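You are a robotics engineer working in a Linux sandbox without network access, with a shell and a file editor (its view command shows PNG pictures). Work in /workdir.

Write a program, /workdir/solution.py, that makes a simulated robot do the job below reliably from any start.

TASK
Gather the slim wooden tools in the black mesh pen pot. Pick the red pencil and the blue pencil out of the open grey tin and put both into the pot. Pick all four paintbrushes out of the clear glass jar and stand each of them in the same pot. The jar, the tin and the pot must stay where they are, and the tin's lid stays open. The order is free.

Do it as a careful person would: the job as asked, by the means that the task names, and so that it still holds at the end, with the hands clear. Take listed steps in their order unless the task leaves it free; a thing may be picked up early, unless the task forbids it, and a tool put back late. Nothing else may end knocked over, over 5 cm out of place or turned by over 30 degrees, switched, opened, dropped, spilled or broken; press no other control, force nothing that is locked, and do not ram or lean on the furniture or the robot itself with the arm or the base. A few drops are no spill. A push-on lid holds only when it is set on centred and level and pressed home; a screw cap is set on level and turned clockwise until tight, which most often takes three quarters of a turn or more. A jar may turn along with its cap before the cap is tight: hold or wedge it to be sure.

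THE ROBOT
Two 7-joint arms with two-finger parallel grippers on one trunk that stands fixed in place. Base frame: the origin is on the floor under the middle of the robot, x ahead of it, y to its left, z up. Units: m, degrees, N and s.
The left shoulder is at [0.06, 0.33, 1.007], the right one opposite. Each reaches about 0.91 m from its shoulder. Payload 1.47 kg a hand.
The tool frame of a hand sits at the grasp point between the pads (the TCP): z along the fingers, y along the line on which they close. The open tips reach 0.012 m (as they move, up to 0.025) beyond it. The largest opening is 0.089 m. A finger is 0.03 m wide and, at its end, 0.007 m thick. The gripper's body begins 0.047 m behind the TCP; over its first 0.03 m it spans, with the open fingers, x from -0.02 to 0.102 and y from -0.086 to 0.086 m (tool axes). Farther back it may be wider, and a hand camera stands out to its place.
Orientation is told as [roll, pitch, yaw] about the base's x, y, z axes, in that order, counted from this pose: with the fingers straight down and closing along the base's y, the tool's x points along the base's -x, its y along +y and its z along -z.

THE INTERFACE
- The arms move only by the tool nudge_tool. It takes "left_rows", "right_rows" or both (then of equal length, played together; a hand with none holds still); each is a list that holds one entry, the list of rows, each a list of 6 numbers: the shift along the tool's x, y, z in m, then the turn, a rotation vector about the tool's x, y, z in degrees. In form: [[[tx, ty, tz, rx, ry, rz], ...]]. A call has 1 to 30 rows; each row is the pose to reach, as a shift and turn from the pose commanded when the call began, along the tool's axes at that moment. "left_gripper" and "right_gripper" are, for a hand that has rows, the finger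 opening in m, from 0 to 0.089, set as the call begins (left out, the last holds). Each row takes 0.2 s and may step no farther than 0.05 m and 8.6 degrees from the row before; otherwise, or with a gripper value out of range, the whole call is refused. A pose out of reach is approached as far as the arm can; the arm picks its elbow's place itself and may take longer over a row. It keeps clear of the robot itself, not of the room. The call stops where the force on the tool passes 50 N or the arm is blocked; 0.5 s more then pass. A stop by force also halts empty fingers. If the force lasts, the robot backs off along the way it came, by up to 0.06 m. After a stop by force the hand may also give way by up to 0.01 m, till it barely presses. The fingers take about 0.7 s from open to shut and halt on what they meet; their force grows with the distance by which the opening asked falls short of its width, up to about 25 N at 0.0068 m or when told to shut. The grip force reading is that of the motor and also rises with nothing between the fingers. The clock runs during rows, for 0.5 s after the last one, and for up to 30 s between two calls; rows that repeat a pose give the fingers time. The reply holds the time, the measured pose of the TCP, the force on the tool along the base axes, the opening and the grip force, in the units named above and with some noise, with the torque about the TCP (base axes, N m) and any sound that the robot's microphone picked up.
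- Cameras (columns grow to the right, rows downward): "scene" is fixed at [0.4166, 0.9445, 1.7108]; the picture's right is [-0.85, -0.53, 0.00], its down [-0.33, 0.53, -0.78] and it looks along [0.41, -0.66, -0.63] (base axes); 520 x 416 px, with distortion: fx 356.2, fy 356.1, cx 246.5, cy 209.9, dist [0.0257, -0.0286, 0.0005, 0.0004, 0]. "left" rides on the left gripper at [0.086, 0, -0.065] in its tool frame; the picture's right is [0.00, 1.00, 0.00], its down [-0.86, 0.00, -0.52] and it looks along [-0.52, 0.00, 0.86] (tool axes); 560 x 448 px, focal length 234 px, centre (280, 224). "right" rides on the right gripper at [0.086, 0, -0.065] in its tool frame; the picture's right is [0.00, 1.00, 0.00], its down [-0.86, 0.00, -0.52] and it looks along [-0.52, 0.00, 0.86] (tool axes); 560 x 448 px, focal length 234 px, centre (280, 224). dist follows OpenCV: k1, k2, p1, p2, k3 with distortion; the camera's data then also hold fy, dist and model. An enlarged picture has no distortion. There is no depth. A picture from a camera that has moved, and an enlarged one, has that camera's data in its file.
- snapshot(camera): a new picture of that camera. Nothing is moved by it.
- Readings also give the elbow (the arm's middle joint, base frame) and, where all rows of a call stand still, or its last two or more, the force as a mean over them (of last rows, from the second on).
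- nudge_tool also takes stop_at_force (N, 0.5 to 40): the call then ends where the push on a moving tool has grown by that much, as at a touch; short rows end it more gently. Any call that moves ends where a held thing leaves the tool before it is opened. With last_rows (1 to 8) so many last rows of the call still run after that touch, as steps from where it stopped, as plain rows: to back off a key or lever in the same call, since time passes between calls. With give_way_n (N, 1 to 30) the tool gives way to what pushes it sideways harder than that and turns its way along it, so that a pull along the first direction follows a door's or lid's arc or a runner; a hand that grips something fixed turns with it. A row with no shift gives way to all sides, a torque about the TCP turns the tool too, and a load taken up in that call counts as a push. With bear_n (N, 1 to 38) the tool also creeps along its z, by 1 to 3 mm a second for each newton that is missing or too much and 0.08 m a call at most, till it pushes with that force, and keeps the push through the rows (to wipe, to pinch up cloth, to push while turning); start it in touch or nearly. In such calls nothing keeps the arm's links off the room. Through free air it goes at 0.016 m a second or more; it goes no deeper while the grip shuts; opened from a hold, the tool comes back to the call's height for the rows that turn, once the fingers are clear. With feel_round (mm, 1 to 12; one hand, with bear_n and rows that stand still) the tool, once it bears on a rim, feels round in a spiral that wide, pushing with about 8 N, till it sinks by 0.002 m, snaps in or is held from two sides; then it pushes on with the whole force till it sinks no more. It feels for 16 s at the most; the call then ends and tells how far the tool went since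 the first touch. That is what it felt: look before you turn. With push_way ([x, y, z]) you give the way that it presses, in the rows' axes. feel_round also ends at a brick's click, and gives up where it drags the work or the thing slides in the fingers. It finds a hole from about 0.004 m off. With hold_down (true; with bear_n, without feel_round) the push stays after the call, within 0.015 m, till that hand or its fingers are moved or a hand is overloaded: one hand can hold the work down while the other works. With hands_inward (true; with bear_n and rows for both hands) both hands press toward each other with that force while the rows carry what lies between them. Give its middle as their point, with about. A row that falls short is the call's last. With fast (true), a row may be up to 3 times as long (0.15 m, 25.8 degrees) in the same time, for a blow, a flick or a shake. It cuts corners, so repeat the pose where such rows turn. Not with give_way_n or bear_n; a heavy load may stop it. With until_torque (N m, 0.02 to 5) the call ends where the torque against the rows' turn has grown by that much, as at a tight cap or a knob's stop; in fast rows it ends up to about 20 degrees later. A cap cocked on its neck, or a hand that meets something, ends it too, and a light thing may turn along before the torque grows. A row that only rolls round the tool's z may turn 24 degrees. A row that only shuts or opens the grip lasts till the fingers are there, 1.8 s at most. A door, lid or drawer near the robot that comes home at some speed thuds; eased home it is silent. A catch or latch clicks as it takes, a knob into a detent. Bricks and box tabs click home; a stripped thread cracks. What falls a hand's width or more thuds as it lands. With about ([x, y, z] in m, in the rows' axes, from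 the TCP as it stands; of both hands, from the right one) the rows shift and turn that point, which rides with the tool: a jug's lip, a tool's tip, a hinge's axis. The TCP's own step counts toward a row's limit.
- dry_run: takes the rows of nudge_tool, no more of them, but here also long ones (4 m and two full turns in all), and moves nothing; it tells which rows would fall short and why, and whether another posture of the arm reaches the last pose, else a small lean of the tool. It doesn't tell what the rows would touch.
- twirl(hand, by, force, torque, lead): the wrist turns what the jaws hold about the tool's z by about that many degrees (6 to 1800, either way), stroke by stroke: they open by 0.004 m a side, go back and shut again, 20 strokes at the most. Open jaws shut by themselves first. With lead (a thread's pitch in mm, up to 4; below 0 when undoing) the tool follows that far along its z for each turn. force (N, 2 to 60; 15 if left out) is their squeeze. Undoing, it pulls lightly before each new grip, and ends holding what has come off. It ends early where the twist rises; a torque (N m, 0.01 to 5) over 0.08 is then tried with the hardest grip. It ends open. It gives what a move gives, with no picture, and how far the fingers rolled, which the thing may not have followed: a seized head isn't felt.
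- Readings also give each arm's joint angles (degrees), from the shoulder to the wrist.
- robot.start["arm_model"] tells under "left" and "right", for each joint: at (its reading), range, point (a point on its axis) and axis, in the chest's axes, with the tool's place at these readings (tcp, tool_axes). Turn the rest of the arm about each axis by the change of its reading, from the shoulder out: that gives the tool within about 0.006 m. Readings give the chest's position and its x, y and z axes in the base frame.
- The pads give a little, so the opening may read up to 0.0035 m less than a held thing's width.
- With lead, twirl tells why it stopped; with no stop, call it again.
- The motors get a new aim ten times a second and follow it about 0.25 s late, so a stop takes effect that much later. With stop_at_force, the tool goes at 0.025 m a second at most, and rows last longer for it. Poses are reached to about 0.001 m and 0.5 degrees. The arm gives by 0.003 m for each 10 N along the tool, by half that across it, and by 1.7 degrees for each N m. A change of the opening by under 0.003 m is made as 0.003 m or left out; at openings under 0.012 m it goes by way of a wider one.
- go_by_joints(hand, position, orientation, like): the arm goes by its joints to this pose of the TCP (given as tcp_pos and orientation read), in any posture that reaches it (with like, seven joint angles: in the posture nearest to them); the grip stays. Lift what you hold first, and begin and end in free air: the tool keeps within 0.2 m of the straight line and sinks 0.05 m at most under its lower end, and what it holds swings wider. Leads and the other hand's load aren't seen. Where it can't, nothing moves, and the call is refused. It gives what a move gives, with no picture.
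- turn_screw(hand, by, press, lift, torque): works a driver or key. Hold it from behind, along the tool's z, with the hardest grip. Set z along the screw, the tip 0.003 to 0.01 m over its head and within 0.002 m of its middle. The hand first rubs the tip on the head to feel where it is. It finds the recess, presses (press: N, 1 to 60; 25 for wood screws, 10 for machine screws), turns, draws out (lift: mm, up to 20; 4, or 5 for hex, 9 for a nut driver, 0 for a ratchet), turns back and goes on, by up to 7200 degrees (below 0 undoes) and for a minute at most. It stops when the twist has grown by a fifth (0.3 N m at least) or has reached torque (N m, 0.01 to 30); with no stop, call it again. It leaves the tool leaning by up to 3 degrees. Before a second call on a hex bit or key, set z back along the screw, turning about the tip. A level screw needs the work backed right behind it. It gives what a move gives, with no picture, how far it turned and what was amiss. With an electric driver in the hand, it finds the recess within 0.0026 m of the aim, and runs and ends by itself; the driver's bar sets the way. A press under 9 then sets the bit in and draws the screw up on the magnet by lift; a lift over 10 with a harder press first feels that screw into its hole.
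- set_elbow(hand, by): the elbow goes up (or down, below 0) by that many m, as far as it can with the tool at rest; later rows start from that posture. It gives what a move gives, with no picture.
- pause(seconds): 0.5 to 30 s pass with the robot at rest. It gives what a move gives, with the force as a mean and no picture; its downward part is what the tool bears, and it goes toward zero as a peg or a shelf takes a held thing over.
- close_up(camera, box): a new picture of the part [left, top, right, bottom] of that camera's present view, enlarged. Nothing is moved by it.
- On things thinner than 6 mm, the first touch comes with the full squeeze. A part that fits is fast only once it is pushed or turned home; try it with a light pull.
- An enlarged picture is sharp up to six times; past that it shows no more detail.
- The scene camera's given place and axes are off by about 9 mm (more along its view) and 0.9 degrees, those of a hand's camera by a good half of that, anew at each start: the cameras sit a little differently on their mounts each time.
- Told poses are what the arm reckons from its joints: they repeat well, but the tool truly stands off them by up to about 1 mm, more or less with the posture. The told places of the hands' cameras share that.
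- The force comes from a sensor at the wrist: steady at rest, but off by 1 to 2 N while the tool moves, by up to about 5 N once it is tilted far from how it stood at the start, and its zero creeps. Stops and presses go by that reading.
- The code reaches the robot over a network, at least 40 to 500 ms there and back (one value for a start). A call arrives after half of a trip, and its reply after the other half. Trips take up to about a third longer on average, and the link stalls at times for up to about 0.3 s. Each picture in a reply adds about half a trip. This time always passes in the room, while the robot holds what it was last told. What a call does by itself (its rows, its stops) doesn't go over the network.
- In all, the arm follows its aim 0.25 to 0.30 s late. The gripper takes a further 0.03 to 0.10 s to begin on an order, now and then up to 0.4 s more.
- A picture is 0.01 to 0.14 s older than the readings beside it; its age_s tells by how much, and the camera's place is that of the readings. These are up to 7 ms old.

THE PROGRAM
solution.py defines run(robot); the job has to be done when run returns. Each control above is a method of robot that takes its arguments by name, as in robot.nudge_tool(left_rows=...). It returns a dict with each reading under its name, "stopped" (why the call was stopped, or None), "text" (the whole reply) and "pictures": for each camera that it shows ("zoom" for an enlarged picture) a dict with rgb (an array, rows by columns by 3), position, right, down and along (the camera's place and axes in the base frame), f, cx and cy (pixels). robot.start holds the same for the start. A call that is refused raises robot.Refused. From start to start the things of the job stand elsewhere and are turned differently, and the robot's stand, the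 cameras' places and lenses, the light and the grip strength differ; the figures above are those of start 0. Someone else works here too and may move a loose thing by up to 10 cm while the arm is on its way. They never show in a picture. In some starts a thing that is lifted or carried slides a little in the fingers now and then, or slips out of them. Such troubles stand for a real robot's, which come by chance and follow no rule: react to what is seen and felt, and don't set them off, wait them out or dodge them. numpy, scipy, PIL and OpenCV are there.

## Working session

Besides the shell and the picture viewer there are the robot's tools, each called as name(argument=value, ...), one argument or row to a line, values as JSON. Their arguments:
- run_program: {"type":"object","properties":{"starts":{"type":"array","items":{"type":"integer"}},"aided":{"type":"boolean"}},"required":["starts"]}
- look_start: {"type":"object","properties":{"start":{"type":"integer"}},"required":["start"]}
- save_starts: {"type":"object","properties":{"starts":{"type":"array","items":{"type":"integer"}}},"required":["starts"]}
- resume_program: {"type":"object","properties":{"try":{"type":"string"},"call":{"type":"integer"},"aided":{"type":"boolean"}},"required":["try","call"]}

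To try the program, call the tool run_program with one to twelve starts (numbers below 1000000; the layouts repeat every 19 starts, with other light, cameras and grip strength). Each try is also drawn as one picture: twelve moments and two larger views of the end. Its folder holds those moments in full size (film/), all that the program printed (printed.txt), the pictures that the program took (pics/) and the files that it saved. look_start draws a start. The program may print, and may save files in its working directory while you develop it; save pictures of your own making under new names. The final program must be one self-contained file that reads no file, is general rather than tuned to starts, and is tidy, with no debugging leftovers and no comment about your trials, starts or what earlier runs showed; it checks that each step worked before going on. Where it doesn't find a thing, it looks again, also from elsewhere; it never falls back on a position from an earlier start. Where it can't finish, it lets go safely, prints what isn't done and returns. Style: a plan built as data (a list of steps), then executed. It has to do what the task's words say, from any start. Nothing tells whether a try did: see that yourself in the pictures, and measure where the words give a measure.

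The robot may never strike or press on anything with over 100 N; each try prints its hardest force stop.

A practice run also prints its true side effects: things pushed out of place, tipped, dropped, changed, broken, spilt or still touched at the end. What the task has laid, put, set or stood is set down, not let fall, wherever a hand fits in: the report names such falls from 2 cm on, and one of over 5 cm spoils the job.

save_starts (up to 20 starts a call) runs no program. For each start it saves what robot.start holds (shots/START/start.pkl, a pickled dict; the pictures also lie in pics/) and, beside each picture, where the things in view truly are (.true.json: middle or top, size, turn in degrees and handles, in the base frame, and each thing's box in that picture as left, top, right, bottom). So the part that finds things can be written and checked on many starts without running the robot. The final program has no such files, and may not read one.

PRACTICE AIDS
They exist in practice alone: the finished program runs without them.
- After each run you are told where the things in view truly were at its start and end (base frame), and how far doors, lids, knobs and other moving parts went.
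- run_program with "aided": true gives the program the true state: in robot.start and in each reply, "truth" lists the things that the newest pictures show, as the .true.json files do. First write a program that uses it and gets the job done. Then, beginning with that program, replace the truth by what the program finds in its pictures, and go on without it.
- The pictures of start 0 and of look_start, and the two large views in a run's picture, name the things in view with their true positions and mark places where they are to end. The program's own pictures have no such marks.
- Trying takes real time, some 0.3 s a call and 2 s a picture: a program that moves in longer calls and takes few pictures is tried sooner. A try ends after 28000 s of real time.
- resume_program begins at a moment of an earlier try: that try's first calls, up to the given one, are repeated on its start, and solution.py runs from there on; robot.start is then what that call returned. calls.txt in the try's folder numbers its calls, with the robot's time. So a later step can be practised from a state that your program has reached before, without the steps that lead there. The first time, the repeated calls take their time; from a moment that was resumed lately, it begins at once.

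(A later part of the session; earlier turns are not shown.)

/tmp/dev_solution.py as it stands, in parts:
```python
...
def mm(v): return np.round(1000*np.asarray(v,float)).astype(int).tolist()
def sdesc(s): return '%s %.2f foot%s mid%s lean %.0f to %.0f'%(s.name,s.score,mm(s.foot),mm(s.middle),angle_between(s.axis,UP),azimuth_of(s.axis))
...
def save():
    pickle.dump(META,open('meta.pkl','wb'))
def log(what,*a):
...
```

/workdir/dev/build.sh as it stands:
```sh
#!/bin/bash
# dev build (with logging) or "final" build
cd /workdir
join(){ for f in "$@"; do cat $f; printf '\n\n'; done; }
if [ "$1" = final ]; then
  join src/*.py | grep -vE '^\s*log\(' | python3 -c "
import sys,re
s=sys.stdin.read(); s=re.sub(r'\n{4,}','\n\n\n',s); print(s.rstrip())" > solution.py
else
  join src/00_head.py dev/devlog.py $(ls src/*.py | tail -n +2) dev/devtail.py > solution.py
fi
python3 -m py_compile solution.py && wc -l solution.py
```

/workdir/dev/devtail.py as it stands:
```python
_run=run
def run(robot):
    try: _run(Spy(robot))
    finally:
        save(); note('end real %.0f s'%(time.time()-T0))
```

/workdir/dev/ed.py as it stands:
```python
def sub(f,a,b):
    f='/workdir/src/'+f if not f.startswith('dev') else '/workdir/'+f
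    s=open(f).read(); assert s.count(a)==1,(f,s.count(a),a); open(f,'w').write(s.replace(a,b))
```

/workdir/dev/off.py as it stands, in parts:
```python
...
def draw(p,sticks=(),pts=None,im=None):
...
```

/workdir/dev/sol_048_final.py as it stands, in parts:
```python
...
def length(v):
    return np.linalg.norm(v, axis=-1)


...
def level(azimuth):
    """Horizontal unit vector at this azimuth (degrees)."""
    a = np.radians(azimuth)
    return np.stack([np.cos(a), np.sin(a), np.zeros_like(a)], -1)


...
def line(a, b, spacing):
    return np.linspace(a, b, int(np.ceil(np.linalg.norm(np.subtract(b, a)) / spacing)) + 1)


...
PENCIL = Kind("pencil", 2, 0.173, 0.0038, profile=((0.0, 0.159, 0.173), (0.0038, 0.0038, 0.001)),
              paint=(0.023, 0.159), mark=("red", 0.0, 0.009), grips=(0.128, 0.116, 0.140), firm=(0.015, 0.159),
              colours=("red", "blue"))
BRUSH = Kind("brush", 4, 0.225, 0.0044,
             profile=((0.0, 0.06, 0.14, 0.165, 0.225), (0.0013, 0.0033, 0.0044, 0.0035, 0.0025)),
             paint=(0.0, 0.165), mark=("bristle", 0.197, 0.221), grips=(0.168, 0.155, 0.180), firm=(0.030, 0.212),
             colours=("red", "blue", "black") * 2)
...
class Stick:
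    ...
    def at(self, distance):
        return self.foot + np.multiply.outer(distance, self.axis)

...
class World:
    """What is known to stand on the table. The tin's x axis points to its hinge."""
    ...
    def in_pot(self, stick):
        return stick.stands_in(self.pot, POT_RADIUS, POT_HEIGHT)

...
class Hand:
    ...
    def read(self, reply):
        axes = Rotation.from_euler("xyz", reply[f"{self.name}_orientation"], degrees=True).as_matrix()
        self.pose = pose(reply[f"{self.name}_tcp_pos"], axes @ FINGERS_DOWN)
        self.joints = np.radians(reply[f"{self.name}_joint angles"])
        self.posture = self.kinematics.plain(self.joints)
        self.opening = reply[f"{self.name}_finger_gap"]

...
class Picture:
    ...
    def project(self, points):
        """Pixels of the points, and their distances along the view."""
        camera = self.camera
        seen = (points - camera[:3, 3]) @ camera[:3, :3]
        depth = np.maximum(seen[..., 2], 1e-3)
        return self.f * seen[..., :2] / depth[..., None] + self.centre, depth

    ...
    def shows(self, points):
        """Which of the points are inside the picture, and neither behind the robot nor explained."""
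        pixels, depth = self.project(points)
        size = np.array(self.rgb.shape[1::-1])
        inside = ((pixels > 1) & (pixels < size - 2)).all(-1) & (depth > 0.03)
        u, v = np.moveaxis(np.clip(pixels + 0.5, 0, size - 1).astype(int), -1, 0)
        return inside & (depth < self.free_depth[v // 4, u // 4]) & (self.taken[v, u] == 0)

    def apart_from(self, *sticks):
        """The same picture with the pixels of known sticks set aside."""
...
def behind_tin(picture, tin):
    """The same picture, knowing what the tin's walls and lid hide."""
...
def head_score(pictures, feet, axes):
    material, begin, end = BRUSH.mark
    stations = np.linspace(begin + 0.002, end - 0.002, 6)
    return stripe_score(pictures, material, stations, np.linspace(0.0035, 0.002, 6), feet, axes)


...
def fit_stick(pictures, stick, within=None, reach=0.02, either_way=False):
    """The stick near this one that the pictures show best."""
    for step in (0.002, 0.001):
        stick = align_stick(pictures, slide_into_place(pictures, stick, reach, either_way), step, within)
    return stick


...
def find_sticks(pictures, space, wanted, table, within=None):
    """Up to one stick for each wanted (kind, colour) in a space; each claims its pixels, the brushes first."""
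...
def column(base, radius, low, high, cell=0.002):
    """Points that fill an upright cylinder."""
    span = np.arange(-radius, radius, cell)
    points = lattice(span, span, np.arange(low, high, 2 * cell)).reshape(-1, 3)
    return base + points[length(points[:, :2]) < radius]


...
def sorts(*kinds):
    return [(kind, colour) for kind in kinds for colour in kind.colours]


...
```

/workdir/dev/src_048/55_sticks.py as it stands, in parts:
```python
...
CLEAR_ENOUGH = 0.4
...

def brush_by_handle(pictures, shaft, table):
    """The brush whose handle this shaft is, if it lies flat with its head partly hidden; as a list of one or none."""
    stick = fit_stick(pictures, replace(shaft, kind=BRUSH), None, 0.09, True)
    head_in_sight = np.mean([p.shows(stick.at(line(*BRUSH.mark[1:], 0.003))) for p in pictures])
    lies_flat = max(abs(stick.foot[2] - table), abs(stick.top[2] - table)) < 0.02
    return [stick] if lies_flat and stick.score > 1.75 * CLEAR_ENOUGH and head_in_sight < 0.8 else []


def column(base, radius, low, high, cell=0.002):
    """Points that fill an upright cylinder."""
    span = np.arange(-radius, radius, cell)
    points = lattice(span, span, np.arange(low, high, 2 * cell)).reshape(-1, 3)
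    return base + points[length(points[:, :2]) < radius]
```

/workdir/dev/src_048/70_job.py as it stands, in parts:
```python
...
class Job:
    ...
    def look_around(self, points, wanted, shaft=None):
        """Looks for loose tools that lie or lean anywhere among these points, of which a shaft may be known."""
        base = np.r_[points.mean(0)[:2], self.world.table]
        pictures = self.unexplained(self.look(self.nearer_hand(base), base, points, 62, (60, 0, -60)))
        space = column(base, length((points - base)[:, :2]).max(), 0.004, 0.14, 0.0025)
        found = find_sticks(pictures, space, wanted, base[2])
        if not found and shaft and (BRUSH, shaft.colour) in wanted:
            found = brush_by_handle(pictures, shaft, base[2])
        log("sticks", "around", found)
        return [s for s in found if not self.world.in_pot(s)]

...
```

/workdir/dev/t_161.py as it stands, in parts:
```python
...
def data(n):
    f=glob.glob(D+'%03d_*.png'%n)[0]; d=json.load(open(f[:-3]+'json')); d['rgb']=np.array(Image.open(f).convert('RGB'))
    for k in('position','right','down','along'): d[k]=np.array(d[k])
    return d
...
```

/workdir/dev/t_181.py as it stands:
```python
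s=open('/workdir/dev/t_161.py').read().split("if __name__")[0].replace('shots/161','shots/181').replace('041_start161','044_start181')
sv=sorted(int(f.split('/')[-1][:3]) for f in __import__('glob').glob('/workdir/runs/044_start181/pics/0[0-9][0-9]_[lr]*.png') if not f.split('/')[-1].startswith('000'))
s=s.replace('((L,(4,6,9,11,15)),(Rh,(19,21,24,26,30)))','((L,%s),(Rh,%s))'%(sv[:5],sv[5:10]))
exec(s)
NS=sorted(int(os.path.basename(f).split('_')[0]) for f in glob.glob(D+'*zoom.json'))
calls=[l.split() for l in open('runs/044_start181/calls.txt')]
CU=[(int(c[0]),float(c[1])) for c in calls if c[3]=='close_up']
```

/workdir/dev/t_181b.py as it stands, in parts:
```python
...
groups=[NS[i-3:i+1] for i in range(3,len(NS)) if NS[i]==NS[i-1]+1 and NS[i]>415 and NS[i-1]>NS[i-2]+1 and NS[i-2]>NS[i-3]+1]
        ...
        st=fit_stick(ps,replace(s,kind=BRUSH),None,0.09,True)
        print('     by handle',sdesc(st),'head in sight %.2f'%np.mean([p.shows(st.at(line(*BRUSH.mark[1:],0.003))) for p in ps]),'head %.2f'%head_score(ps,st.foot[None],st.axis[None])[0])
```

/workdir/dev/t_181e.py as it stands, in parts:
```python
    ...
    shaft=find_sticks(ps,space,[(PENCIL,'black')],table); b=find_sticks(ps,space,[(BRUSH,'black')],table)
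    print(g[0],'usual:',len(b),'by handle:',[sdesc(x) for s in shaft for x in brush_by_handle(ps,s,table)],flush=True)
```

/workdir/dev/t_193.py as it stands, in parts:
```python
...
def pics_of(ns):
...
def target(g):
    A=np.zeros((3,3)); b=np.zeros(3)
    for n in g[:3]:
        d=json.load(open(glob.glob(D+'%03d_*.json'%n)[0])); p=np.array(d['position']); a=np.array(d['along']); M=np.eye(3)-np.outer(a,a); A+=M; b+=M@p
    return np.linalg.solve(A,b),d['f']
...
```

```bash
cd /workdir; cat > dev/t_193b.py <<'P'
__name__='x'
exec(open('/workdir/dev/t_193.py').read())
potted=tuple(find_sticks([behind_tin(p,tin) for p in pics_of((584,586,590,591))],column(pot,0.11,0.03,0.22),sorts(PENCIL,BRUSH),table))
W=World(table,pot,jar,tin,potted); W=replace(W,sticks=tuple(W.potted))
for s in W.sticks: print(sdesc(s))
def un(ps): return [behind_tin(p.apart_from(*W.sticks),tin) for p in ps]
ims=[]
for far,close in (((617,619,621,622),(625,627,629,630)),((680,684,686,687),(690,693,695,696)),((757,760,763,764),(767,769,773,774))):
    ps=un(pics_of(far)); sh=find_sticks(ps,column(np.array([.64,.13,table]),.24,.004,.14,.0025),[(PENCIL,'red')],table)
    print('far',far,[sdesc(s) for s in sh])
    if not sh: continue
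    pts=sh[0].at(np.array([-0.07,0.24])); base=np.r_[pts.mean(0)[:2],table]
    ps=un(pics_of(close)); STATS.clear()
    b=find_sticks(ps,column(base,length((pts-base)[:,:2]).max(),.004,.14,.0025),[(BRUSH,'red')],table)
    print('  close',[sdesc(s) for s in b]); 
    for st,paint,head in STATS: print('     fit',sdesc(st),'paint %.2f head %.2f'%(paint,head))
    st=fit_stick(ps,replace(sh[0],kind=BRUSH),None,0.09,True)
    print('     by handle',sdesc(st),'head in sight %.2f'%np.mean([p.shows(st.at(line(*BRUSH.mark[1:],0.003))) for p in ps]),'head %.2f'%head_score(ps,st.foot[None],st.axis[None])[0])
    ims+= [draw(p,[st]) for p in ps]
o=np.vstack([np.hstack([cv2.resize(i,(400,320),interpolation=cv2.INTER_AREA) for i in ims[k:k+4]]) for k in range(0,len(ims),4)])
Image.fromarray(o).save('/tmp/m193.png')
P
python3 dev/t_193b.py
```

```text
0.8003587335993676
red brush 1.15 foot[613, 68, 805] mid[673, 59, 899] lean 33 to -8
blue brush 0.98 foot[624, 51, 805] mid[678, 83, 899] lean 34 to 31
black brush 0.78 foot[616, 71, 803] mid[668, 104, 897] lean 33 to 33
blue pencil 0.87 foot[616, 57, 818] mid[657, 84, 889] lean 34 to 32
far (617, 619, 621, 622) ['red pencil 0.97 foot[657, 117, 909] mid[682, 183, 860] lean 125 to 69']
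  close []
     fit red brush 0.92 foot[617, 61, 799] mid[668, 95, 894] lean 33 to 34 paint 0.93 head -0.00
     fit red brush 0.92 foot[617, 61, 799] mid[667, 95, 893] lean 33 to 34 paint 0.92 head -0.01
     by handle red brush 1.09 foot[654, 111, 912] mid[689, 195, 845] lean 127 to 67 head in sight 0.81 head 0.30
far (680, 684, 686, 687) ['red pencil 0.97 foot[656, 112, 906] mid[682, 181, 860] lean 122 to 69']
  close []
     by handle red brush 0.86 foot[703, 237, 823] mid[670, 147, 881] lean 59 to -110 head in sight 0.64 head 0.00
far (757, 760, 763, 764) ['red pencil 0.99 foot[655, 106, 907] mid[680, 177, 865] lean 119 to 70']
  close []
     by handle red brush 0.87 foot[699, 236, 831] mid[669, 141, 884] lean 62 to -108 head in sight 0.92 head 0.00
```

View /tmp/m193.png

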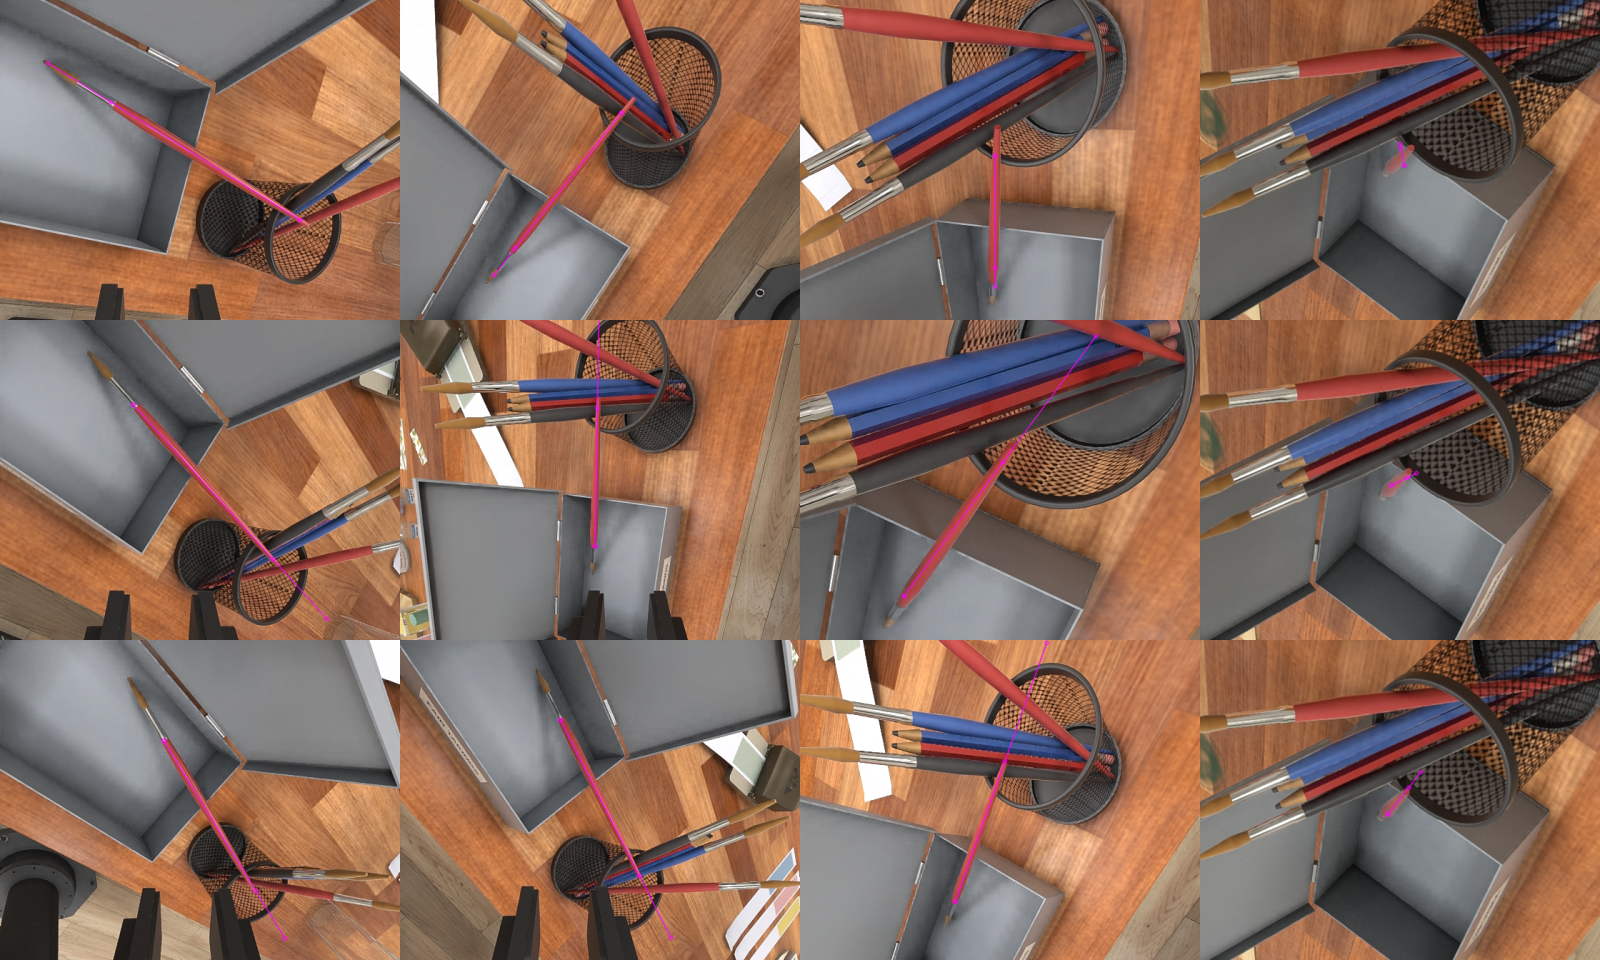

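```bash
cd /workdir; cat > dev/t_193c.py <<'P'
__name__='x'
exec(open('/workdir/dev/t_193.py').read())
potted=tuple(find_sticks([behind_tin(p,tin) for p in pics_of((584,586,590,591))],column(pot,0.11,0.03,0.22),sorts(PENCIL,BRUSH),table))
W=World(table,pot,jar,tin,potted); W=replace(W,sticks=tuple(W.potted))
def un(ps): return [behind_tin(p.apart_from(*W.sticks),tin) for p in ps]
for far,close in (((617,619,621,622),(625,627,629,630)),((680,684,686,687),(690,693,695,696)),((757,760,763,764),(767,769,773,774)),((833,835,838,839),(842,844,846,847)),((633,635,637,638),(640,642,644,645)),((699,701,703,704),(706,710,712,713))):
    ps=un(pics_of(far)); sh=find_sticks(ps,column(np.array([.66,.18,table]),.24,.004,.14,.0025),[(PENCIL,'red')],table)
    print('far',far,[sdesc(s) for s in sh])
    if not sh: continue
    ps=un(pics_of(close)); s=sh[0]
    for foot,way in ((s.foot,1),(s.top,-1)):
        st=fit_stick(ps,Stick(BRUSH,s.colour,foot,way*s.axis),None,0.05)
        print('     ',sdesc(st),'head in sight %.2f'%np.mean([p.shows(st.at(line(*BRUSH.mark[1:],0.003))) for p in ps]),'head %.2f'%head_score(ps,st.foot[None],st.axis[None])[0],flush=True)
P
cat > dev/t_181f.py <<'P'
__name__='x'
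exec(open('/workdir/dev/t_181b.py').read())
n=0
for g in groups:
    d=data(g[0]); ps=pics_of(g); c=np.array([.69,.07,table])
    if d['f']<420 or not all(p.project(c[None])[0].min()>60 and p.project(c[None])[0].max()<480 for p in ps[:3]): continue
    n+=1
    if n>14: break
    ps=un(ps); space=column(c,0.155,0.004,0.14,0.0025)
    for s in find_sticks(ps,space,[(PENCIL,'black')],table):
      print(g[0])
      for foot,way in ((s.foot,1),(s.top,-1)):
        st=fit_stick(ps,Stick(BRUSH,s.colour,foot,way*s.axis),None,0.05)
        print('     ',sdesc(st),'head in sight %.2f'%np.mean([p.shows(st.at(line(*BRUSH.mark[1:],0.003))) for p in ps]),'head %.2f'%head_score(ps,st.foot[None],st.axis[None])[0],flush=True)
P
(python3 dev/t_193c.py > /tmp/d.txt & python3 dev/t_181f.py | tail -n +7 > /tmp/e.txt; wait); cat /tmp/d.txt /tmp/e.txt
```

```text
0.8003587335993676
far (617, 619, 621, 622) ['red pencil 0.97 foot[657, 117, 909] mid[682, 183, 860] lean 125 to 69']
      red brush 1.09 foot[654, 111, 912] mid[689, 195, 845] lean 127 to 67 head in sight 0.81 head 0.30
      red brush 0.89 foot[704, 244, 827] mid[669, 155, 887] lean 58 to -111 head in sight 0.83 head 0.02
far (680, 684, 686, 687) ['red pencil 0.97 foot[656, 112, 906] mid[682, 181, 860] lean 122 to 69']
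      red brush 1.07 foot[654, 104, 910] mid[687, 195, 853] lean 120 to 70 head in sight 1.00 head 0.19
      red brush 0.85 foot[702, 235, 825] mid[669, 145, 883] lean 59 to -110 head in sight 0.64 head 0.00
far (757, 760, 763, 764) ['red pencil 0.99 foot[655, 106, 907] mid[680, 177, 865] lean 119 to 70']
      red brush 1.11 foot[654, 100, 910] mid[686, 192, 855] lean 120 to 71 head in sight 1.00 head 0.29
      red brush 0.87 foot[703, 239, 828] mid[670, 147, 882] lean 61 to -110 head in sight 0.92 head 0.01
far (833, 835, 838, 839) ['red pencil 0.97 foot[658, 117, 906] mid[683, 186, 859] lean 122 to 70']
      red brush 1.10 foot[655, 107, 909] mid[689, 193, 846] lean 124 to 69 head in sight 1.00 head 0.31
      red brush 0.89 foot[705, 241, 824] mid[671, 151, 882] lean 59 to -111 head in sight 0.83 head 0.01
far (633, 635, 637, 638) ['red pencil 0.91 foot[665, 90, 870] mid[685, 171, 849] lean 104 to 76']
      red brush 1.04 foot[656, 107, 903] mid[690, 196, 843] lean 122 to 69 head in sight 1.00 head 0.21
      red brush 0.81 foot[702, 240, 833] mid[675, 136, 865] lean 74 to -104 head in sight 0.67 head 0.03
far (699, 701, 703, 704) ['red pencil 0.93 foot[692, 228, 800] mid[676, 169, 861] lean 45 to -105']
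      red brush 0.86 foot[704, 241, 821] mid[671, 151, 879] lean 59 to -110 head in sight 0.69 head 0.01
      red brush 1.07 foot[654, 103, 910] mid[687, 194, 853] lean 120 to 70 head in sight 1.00 head 0.20
419
      black brush 0.85 foot[706, -30, 802] mid[701, 82, 805] lean 88 to 93 head in sight 0.69 head 0.38
      black brush 0.66 foot[697, 134, 803] mid[704, 22, 796] lean 94 to -86 head in sight 0.92 head 0.00
478
      black brush 0.83 foot[691, -30, 799] mid[691, 83, 796] lean 91 to 90 head in sight 0.64 head 0.18
      black brush 0.66 foot[686, 135, 804] mid[691, 23, 796] lean 94 to -88 head in sight 0.97 head 0.00
518
      black brush 0.93 foot[690, -29, 802] mid[689, 83, 802] lean 90 to 91 head in sight 0.44 head 0.33
      black brush 0.68 foot[689, 136, 799] mid[689, 23, 800] lean 89 to -90 head in sight 1.00 head 0.00
571
      black brush 0.85 foot[658, -25, 796] mid[673, 87, 799] lean 89 to 82 head in sight 0.33 head 0.19
      black brush 0.68 foot[681, 135, 795] mid[664, 24, 797] lean 89 to -98 head in sight 1.00 head 0.00
587
      black brush 0.92 foot[657, -28, 796] mid[672, 83, 798] lean 89 to 82 head in sight 0.47 head 0.24
      black brush 0.70 foot[681, 134, 792] mid[664, 23, 798] lean 87 to -99 head in sight 0.89 head 0.00
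638
      black brush 0.89 foot[657, -29, 800] mid[672, 82, 802] lean 89 to 82 head in sight 0.50 head 0.23
      black brush 0.67 foot[681, 137, 796] mid[664, 26, 802] lean 87 to -98 head in sight 1.00 head 0.00
655
      black brush 0.79 foot[657, -27, 800] mid[672, 85, 803] lean 88 to 82 head in sight 0.64 head 0.27
      black brush 0.56 foot[678, 143, 801] mid[665, 31, 802] lean 89 to -97 head in sight 0.50 head 0.00
685
      black brush 0.86 foot[656, -29, 803] mid[672, 82, 803] lean 90 to 82 head in sight 0.56 head 0.28
      black brush 0.67 foot[677, 140, 804] mid[664, 28, 803] lean 91 to -97 head in sight 1.00 head 0.00
737
      black brush 0.87 foot[654, -27, 802] mid[671, 84, 805] lean 89 to 82 head in sight 0.47 head 0.22
      black brush 0.67 foot[678, 139, 801] mid[664, 28, 801] lean 90 to -97 head in sight 1.00 head 0.00
760
      black brush 0.85 foot[656, -27, 797] mid[672, 85, 799] lean 89 to 82 head in sight 0.36 head 0.14
      black brush 0.67 foot[678, 139, 801] mid[664, 28, 801] lean 90 to -97 head in sight 1.00 head 0.00
800
      black brush 0.86 foot[656, -28, 798] mid[672, 83, 802] lean 88 to 82 head in sight 0.61 head 0.19
      black brush 0.66 foot[681, 135, 799] mid[663, 24, 800] lean 89 to -99 head in sight 1.00 head 0.00
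818
      black brush 0.86 foot[656, -28, 799] mid[672, 83, 802] lean 89 to 82 head in sight 0.58 head 0.15
      black brush 0.66 foot[681, 136, 799] mid[663, 25, 800] lean 90 to -99 head in sight 1.00 head 0.00
859
      black brush 0.88 foot[654, -28, 803] mid[672, 83, 803] lean 90 to 81 head in sight 0.56 head 0.30
      black brush 0.68 foot[680, 137, 797] mid[663, 26, 803] lean 87 to -99 head in sight 1.00 head 0.00
910
      black brush 0.85 foot[659, -23, 797] mid[673, 88, 797] lean 90 to 83 head in sight 0.31 head 0.13
      black brush 0.68 foot[681, 142, 794] mid[665, 31, 797] lean 89 to -98 head in sight 1.00 head 0.00
```

```bash
cd /workdir; cat > /tmp/e3.py <<'P'
exec(open('/workdir/dev/ed.py').read())
s=open('/workdir/src/55_sticks.py').read()
a=s.index('def brush_by_handle'); b=s.index('def column(')
s=s[:a]+'''def brush_by_handle(pictures, shaft):
    """The brush whose handle this shaft is, even if its head is dim or partly hidden; as a list of one or none."""
    fits = [fit_stick(pictures, Stick(BRUSH, shaft.colour, foot, way * shaft.axis), None, 0.05)
            for foot, way in ((shaft.foot, 1), (shaft.top, -1))]
    stick = max(fits, key=lambda fit: fit.score)
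    head = head_score(pictures, stick.foot[None], stick.axis[None])[0]
    log("fit", stick, stick.score, head)
    return [stick] if stick.score > 1.9 * CLEAR_ENOUGH and head > 0.1 else []


'''+s[b:]
open('/workdir/src/55_sticks.py','w').write(s)
sub('70_job.py','brush_by_handle(pictures, shaft, base[2])','brush_by_handle(pictures, shaft)')
P
python3 /tmp/e3.py
cat > dev/t_181d.py <<'P'
__name__='x'
exec(open('/workdir/dev/t_181b.py').read())
n=0
for g in groups[::2]+groups[1::4]:
    ps=pics_of(g); c=np.array([.68,.15,table])
    n+=1
    if n>40: break
    ps=un(ps)
    true=[Stick(BRUSH,'black',np.r_[m,table+.0044]-level(a)*BRUSH.length/2,level(a)) for m,a in (((.702,.082),93),((.689,.082),90),((.68,.083),87),((.673,.085),84))]
    ps=[p.apart_from(*true) for p in ps]
    for s in find_sticks(ps,column(c,0.22,0.004,0.14,0.003),[(PENCIL,k) for k in('black','red','blue')],table):
        r=brush_by_handle(ps,s); st,sc,hd=LAST['fit']
        print(g[0],'ACCEPT' if r and not W.in_pot(r[0]) else '-',sdesc(st),'head %.2f'%hd,flush=True)
print('sets',n)
P
cat > dev/t_193d.py <<'P'
__name__='x'
exec(open('/workdir/dev/t_193.py').read())
potted=tuple(find_sticks([behind_tin(p,tin) for p in pics_of((584,586,590,591))],column(pot,0.11,0.03,0.22),sorts(PENCIL,BRUSH),table))
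W=World(table,pot,jar,tin,potted); W=replace(W,sticks=tuple(W.potted))
def un(ps): return [behind_tin(p.apart_from(*W.sticks),tin) for p in ps]
n=0
for g in groups:
    t,f=target(g)
    if not 560<g[0]<1300 or t[2]>.95: continue
    n+=1
    if n>40: break
    ps=un(pics_of(g)); c=np.r_[t[:2],table]
    for s in find_sticks(ps,column(c,0.24,0.004,0.14,0.003),[(PENCIL,k) for k in('black','red','blue')],table):
        r=brush_by_handle(ps,s); st,sc,hd=LAST['fit']
        print(g[0],mm(t[:2]),round(f),'ACCEPT' if r and not W.in_pot(r[0]) else '-',sdesc(st),'head %.2f'%hd,flush=True)
print('sets',n)
P
(timeout 200 python3 dev/t_181d.py | tail -n +7 > /tmp/d.txt & timeout 200 python3 dev/t_193d.py > /tmp/e.txt; wait); cat /tmp/d.txt /tmp/e.txt
```

```text
412 - black brush 0.88 foot[681, 384, 820] mid[705, 371, 929] lean 14 to -27 head 0.00
436 - black brush 0.89 foot[678, 375, 824] mid[703, 362, 932] lean 15 to -28 head 0.00
436 - red brush 0.64 foot[712, 125, 808] mid[775, 144, 900] lean 36 to 17 head -0.01
460 - black brush 0.81 foot[717, 354, 993] mid[692, 368, 884] lean 166 to 150 head 0.00
655 - red brush 0.45 foot[718, 137, 801] mid[776, 147, 897] lean 31 to 9 head -0.06
704 - red brush 0.60 foot[718, 137, 806] mid[777, 146, 901] lean 32 to 9 head -0.05
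729 - black brush 0.47 foot[668, 305, 837] mid[703, 364, 927] lean 38 to 59 head 0.00
768 - black brush 0.90 foot[676, 372, 820] mid[703, 364, 928] lean 15 to -16 head 0.00
768 - red brush 0.59 foot[711, 128, 810] mid[775, 145, 901] lean 36 to 15 head -0.03
791 - black brush 0.65 foot[692, 354, 887] mid[718, 458, 919] lean 73 to 76 head 0.00
809 - black brush 0.65 foot[683, 297, 894] mid[711, 399, 933] lean 70 to 74 head 0.00
826 - red brush 0.69 foot[711, 130, 802] mid[773, 144, 895] lean 34 to 13 head -0.06
879 - red brush 0.62 foot[714, 135, 799] mid[773, 145, 894] lean 32 to 10 head -0.02
903 - black brush 0.48 foot[685, 342, 874] mid[708, 452, 878] lean 88 to 78 head -0.00
958 - black brush 0.46 foot[767, 277, 800] mid[777, 165, 807] lean 86 to -85 head 0.03
976 - red brush 0.40 foot[740, 147, 835] mid[793, 143, 934] lean 28 to -4 head 0.06
1038 - red brush 0.53 foot[711, 127, 807] mid[774, 143, 898] lean 35 to 15 head -0.04
1062 - black brush 0.59 foot[710, 365, 947] mid[696, 427, 854] lean 146 to 103 head 0.00
1100 - black brush 0.91 foot[675, 372, 820] mid[702, 363, 929] lean 15 to -20 head 0.00
1100 - red brush 0.66 foot[711, 129, 801] mid[772, 144, 895] lean 34 to 14 head -0.06
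1122 - black brush 0.70 foot[676, 263, 897] mid[706, 362, 940] lean 68 to 73 head 0.00
1140 - black brush 0.70 foot[683, 280, 903] mid[710, 383, 940] lean 71 to 75 head 0.00
1157 - red brush 0.46 foot[815, 153, 954] mid[746, 140, 867] lean 141 to -169 head 0.00
1181 - black brush 0.75 foot[714, 359, 981] mid[691, 372, 871] lean 166 to 151 head 0.01
1221 - red brush 0.59 foot[717, 137, 804] mid[777, 146, 900] lean 32 to 9 head -0.04
1245 - black brush 0.49 foot[704, 328, 953] mid[692, 394, 862] lean 143 to 101 head 0.00
sets 41
0.8003587335993676
572 [829, -128] 234 - black brush 0.60 foot[956, -407, 867] mid[866, -345, 898] lean 74 to 145 head 0.01
608 [632, 117] 243 - red brush 1.00 foot[656, 112, 909] mid[689, 199, 846] lean 124 to 69 head 0.10
617 [639, 132] 240 - red brush 1.02 foot[656, 110, 909] mid[689, 198, 847] lean 124 to 69 head 0.10
625 [629, 215] 525 ACCEPT red brush 1.06 foot[656, 110, 908] mid[689, 198, 846] lean 123 to 69 head 0.24
625 [629, 215] 525 - blue brush 0.50 foot[697, 102, 939] mid[646, 72, 843] lean 148 to -149 head 0.00
633 [647, 334] 234 - red brush 0.94 foot[663, 85, 874] mid[689, 190, 845] lean 105 to 76 head 0.08
640 [628, 207] 507 ACCEPT red brush 1.10 foot[655, 107, 910] mid[688, 194, 848] lean 123 to 69 head 0.27
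640 [628, 207] 507 - blue brush 0.57 foot[697, 106, 936] mid[647, 72, 842] lean 147 to -146 head 0.00
672 [625, 110] 247 - red brush 0.93 foot[697, 113, 936] mid[641, 77, 846] lean 143 to -148 head 0.00
680 [630, 120] 234 ACCEPT red brush 1.01 foot[655, 109, 909] mid[688, 198, 849] lean 122 to 70 head 0.11
680 [630, 120] 234 - black brush 0.79 foot[710, 296, 894] mid[763, 381, 945] lean 63 to 58 head 0.00
690 [623, 201] 769 ACCEPT red brush 1.07 foot[654, 104, 910] mid[687, 195, 853] lean 120 to 70 head 0.19
690 [623, 201] 769 - blue brush 0.45 foot[707, 111, 957] mid[654, 79, 864] lean 146 to -149 head 0.00
699 [812, 185] 302 ACCEPT red brush 1.06 foot[656, 102, 912] mid[685, 192, 852] lean 123 to 72 head 0.17
706 [619, 196] 817 ACCEPT red brush 1.07 foot[654, 104, 910] mid[687, 195, 853] lean 121 to 70 head 0.20
706 [619, 196] 817 - blue brush 0.44 foot[705, 111, 949] mid[649, 75, 858] lean 144 to -147 head 0.00
749 [615, 102] 242 - red brush 1.01 foot[654, 104, 909] mid[687, 196, 853] lean 120 to 71 head 0.08
757 [623, 117] 240 - red brush 1.02 foot[655, 104, 908] mid[687, 196, 852] lean 120 to 71 head 0.10
767 [618, 180] 418 - red brush 0.86 foot[620, 63, 798] mid[672, 96, 893] lean 33 to 33 head -0.01
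767 [618, 180] 418 - black brush 0.47 foot[607, -55, 831] mid[650, 31, 889] lean 59 to 63 head 0.05
779 [695, -430] 234 - black brush 0.50 foot[849, -520, 813] mid[960, -527, 805] lean 94 to -4 head 0.01
825 [632, 117] 242 - red brush 0.95 foot[658, 116, 904] mid[691, 204, 842] lean 124 to 69 head 0.04
833 [639, 132] 242 - red brush 1.02 foot[655, 109, 911] mid[688, 197, 849] lean 123 to 69 head 0.10
842 [632, 220] 539 ACCEPT red brush 0.89 foot[675, 75, 841] mid[691, 186, 838] lean 92 to 82 head 0.11
842 [632, 220] 539 - blue brush 0.62 foot[697, 106, 937] mid[646, 70, 843] lean 146 to -145 head 0.00
887 [625, 109] 247 - red brush 1.01 foot[655, 107, 908] mid[688, 197, 850] lean 121 to 70 head 0.10
887 [625, 109] 247 - blue brush 0.46 foot[699, 105, 949] mid[647, 69, 856] lean 146 to -145 head 0.00
895 [630, 120] 234 ACCEPT red brush 1.02 foot[655, 108, 908] mid[688, 198, 848] lean 122 to 70 head 0.11
895 [630, 120] 234 - black brush 0.63 foot[720, 248, 1016] mid[722, 307, 920] lean 148 to 88 head 0.00
904 [623, 200] 752 ACCEPT red brush 1.07 foot[654, 104, 910] mid[687, 195, 853] lean 121 to 70 head 0.19
904 [623, 200] 752 - blue brush 0.46 foot[707, 111, 955] mid[653, 78, 862] lean 146 to -149 head 0.00
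913 [654, 66] 246 - red brush 0.99 foot[655, 106, 909] mid[688, 198, 851] lean 121 to 70 head 0.04
922 [622, 200] 716 ACCEPT red brush 1.07 foot[654, 103, 911] mid[687, 194, 854] lean 121 to 70 head 0.22
922 [622, 200] 716 - blue brush 0.47 foot[703, 110, 947] mid[649, 75, 855] lean 145 to -147 head 0.00
953 [616, 102] 242 - red brush 1.01 foot[654, 104, 909] mid[687, 196, 853] lean 120 to 71 head 0.08
961 [623, 117] 241 - red brush 1.01 foot[655, 105, 909] mid[687, 196, 852] lean 120 to 70 head 0.09
970 [618, 182] 422 ACCEPT red brush 1.11 foot[653, 99, 910] mid[686, 192, 855] lean 119 to 71 head 0.29
970 [618, 182] 422 - black brush 0.46 foot[660, -46, 825] mid[664, 42, 894] lean 52 to 88 head 0.00
983 [829, -128] 236 - black brush 0.62 foot[822, -315, 915] mid[913, -374, 884] lean 106 to -33 head 0.00
1019 [632, 117] 243 ACCEPT red brush 0.98 foot[657, 116, 909] mid[690, 201, 843] lean 126 to 69 head 0.10
1028 [638, 132] 241 - red brush 1.01 foot[656, 110, 907] mid[689, 198, 845] lean 124 to 69 head 0.09
1036 [631, 219] 531 ACCEPT red brush 1.06 foot[656, 113, 909] mid[691, 194, 839] lean 128 to 67 head 0.29
1036 [631, 219] 531 - blue brush 0.60 foot[697, 105, 937] mid[646, 70, 843] lean 146 to -146 head 0.00
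1044 [647, 334] 234 ACCEPT red brush 1.00 foot[655, 107, 908] mid[689, 194, 846] lean 123 to 69 head 0.13
1051 [634, 204] 397 ACCEPT red brush 1.10 foot[654, 107, 911] mid[688, 194, 848] lean 124 to 69 head 0.28
1051 [634, 204] 397 - blue brush 0.50 foot[701, 105, 947] mid[650, 74, 852] lean 148 to -148 head 0.00
1082 [625, 109] 248 - red brush 0.99 foot[655, 108, 908] mid[688, 198, 849] lean 122 to 70 head 0.08
1082 [625, 109] 248 - blue brush 0.46 foot[697, 102, 943] mid[645, 69, 849] lean 147 to -147 head 0.00
1090 [630, 120] 234 ACCEPT red brush 1.02 foot[655, 105, 909] mid[687, 195, 851] lean 121 to 70 head 0.12
1090 [630, 120] 234 - black brush 0.80 foot[706, 287, 892] mid[759, 370, 947] lean 61 to 57 head 0.00
1099 [623, 200] 763 ACCEPT red brush 1.07 foot[654, 103, 909] mid[687, 195, 853] lean 120 to 70 head 0.21
1099 [623, 200] 763 - blue brush 0.50 foot[706, 111, 955] mid[652, 78, 861] lean 146 to -148 head 0.00
1108 [813, 184] 301 ACCEPT red brush 1.04 foot[658, 109, 913] mid[684, 194, 844] lean 128 to 73 head 0.20
1108 [813, 184] 301 - black brush 0.72 foot[736, 382, 832] mid[751, 355, 940] lean 16 to -61 head 0.00
1115 [619, 196] 1078 ACCEPT red brush 1.09 foot[654, 100, 910] mid[686, 193, 855] lean 119 to 71 head 0.25
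1115 [619, 196] 1078 - blue brush 0.48 foot[700, 107, 941] mid[645, 73, 848] lean 145 to -148 head 0.00
1146 [616, 102] 241 - red brush 1.01 foot[654, 105, 909] mid[687, 196, 853] lean 120 to 71 head 0.08
sets 41
```

```bash
cd /workdir; dev/build.sh final && python3 dev/unused.py; diff solution.py dev/sol_048_final.py; cp solution.py dev/sol_049_final.py; rm -rf dev/src_049; cp -r src dev/src_049
```

```text
2009 solution.py
undefined []
long lines []
1251,1257c1251,1256
< def brush_by_handle(pictures, shaft):
<     """The brush whose handle this shaft is, even if its head is dim or partly hidden; as a list of one or none."""
<     fits = [fit_stick(pictures, Stick(BRUSH, shaft.colour, foot, way * shaft.axis), None, 0.05)
<             for foot, way in ((shaft.foot, 1), (shaft.top, -1))]
<     stick = max(fits, key=lambda fit: fit.score)
<     head = head_score(pictures, stick.foot[None], stick.axis[None])[0]
<     return [stick] if stick.score > 1.9 * CLEAR_ENOUGH and head > 0.1 else []
---
> def brush_by_handle(pictures, shaft, table):
>     """The brush whose handle this shaft is, if it lies flat with its head partly hidden; as a list of one or none."""
>     stick = fit_stick(pictures, replace(shaft, kind=BRUSH), None, 0.09, True)
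>     head_in_sight = np.mean([p.shows(stick.at(line(*BRUSH.mark[1:], 0.003))) for p in pictures])
>     lies_flat = max(abs(stick.foot[2] - table), abs(stick.top[2] - table)) < 0.02
>     return [stick] if lies_flat and stick.score > 1.75 * CLEAR_ENOUGH and head_in_sight < 0.8 else []
1713c1712
<             found = brush_by_handle(pictures, shaft)
---
>             found = brush_by_handle(pictures, shaft, base[2])
```

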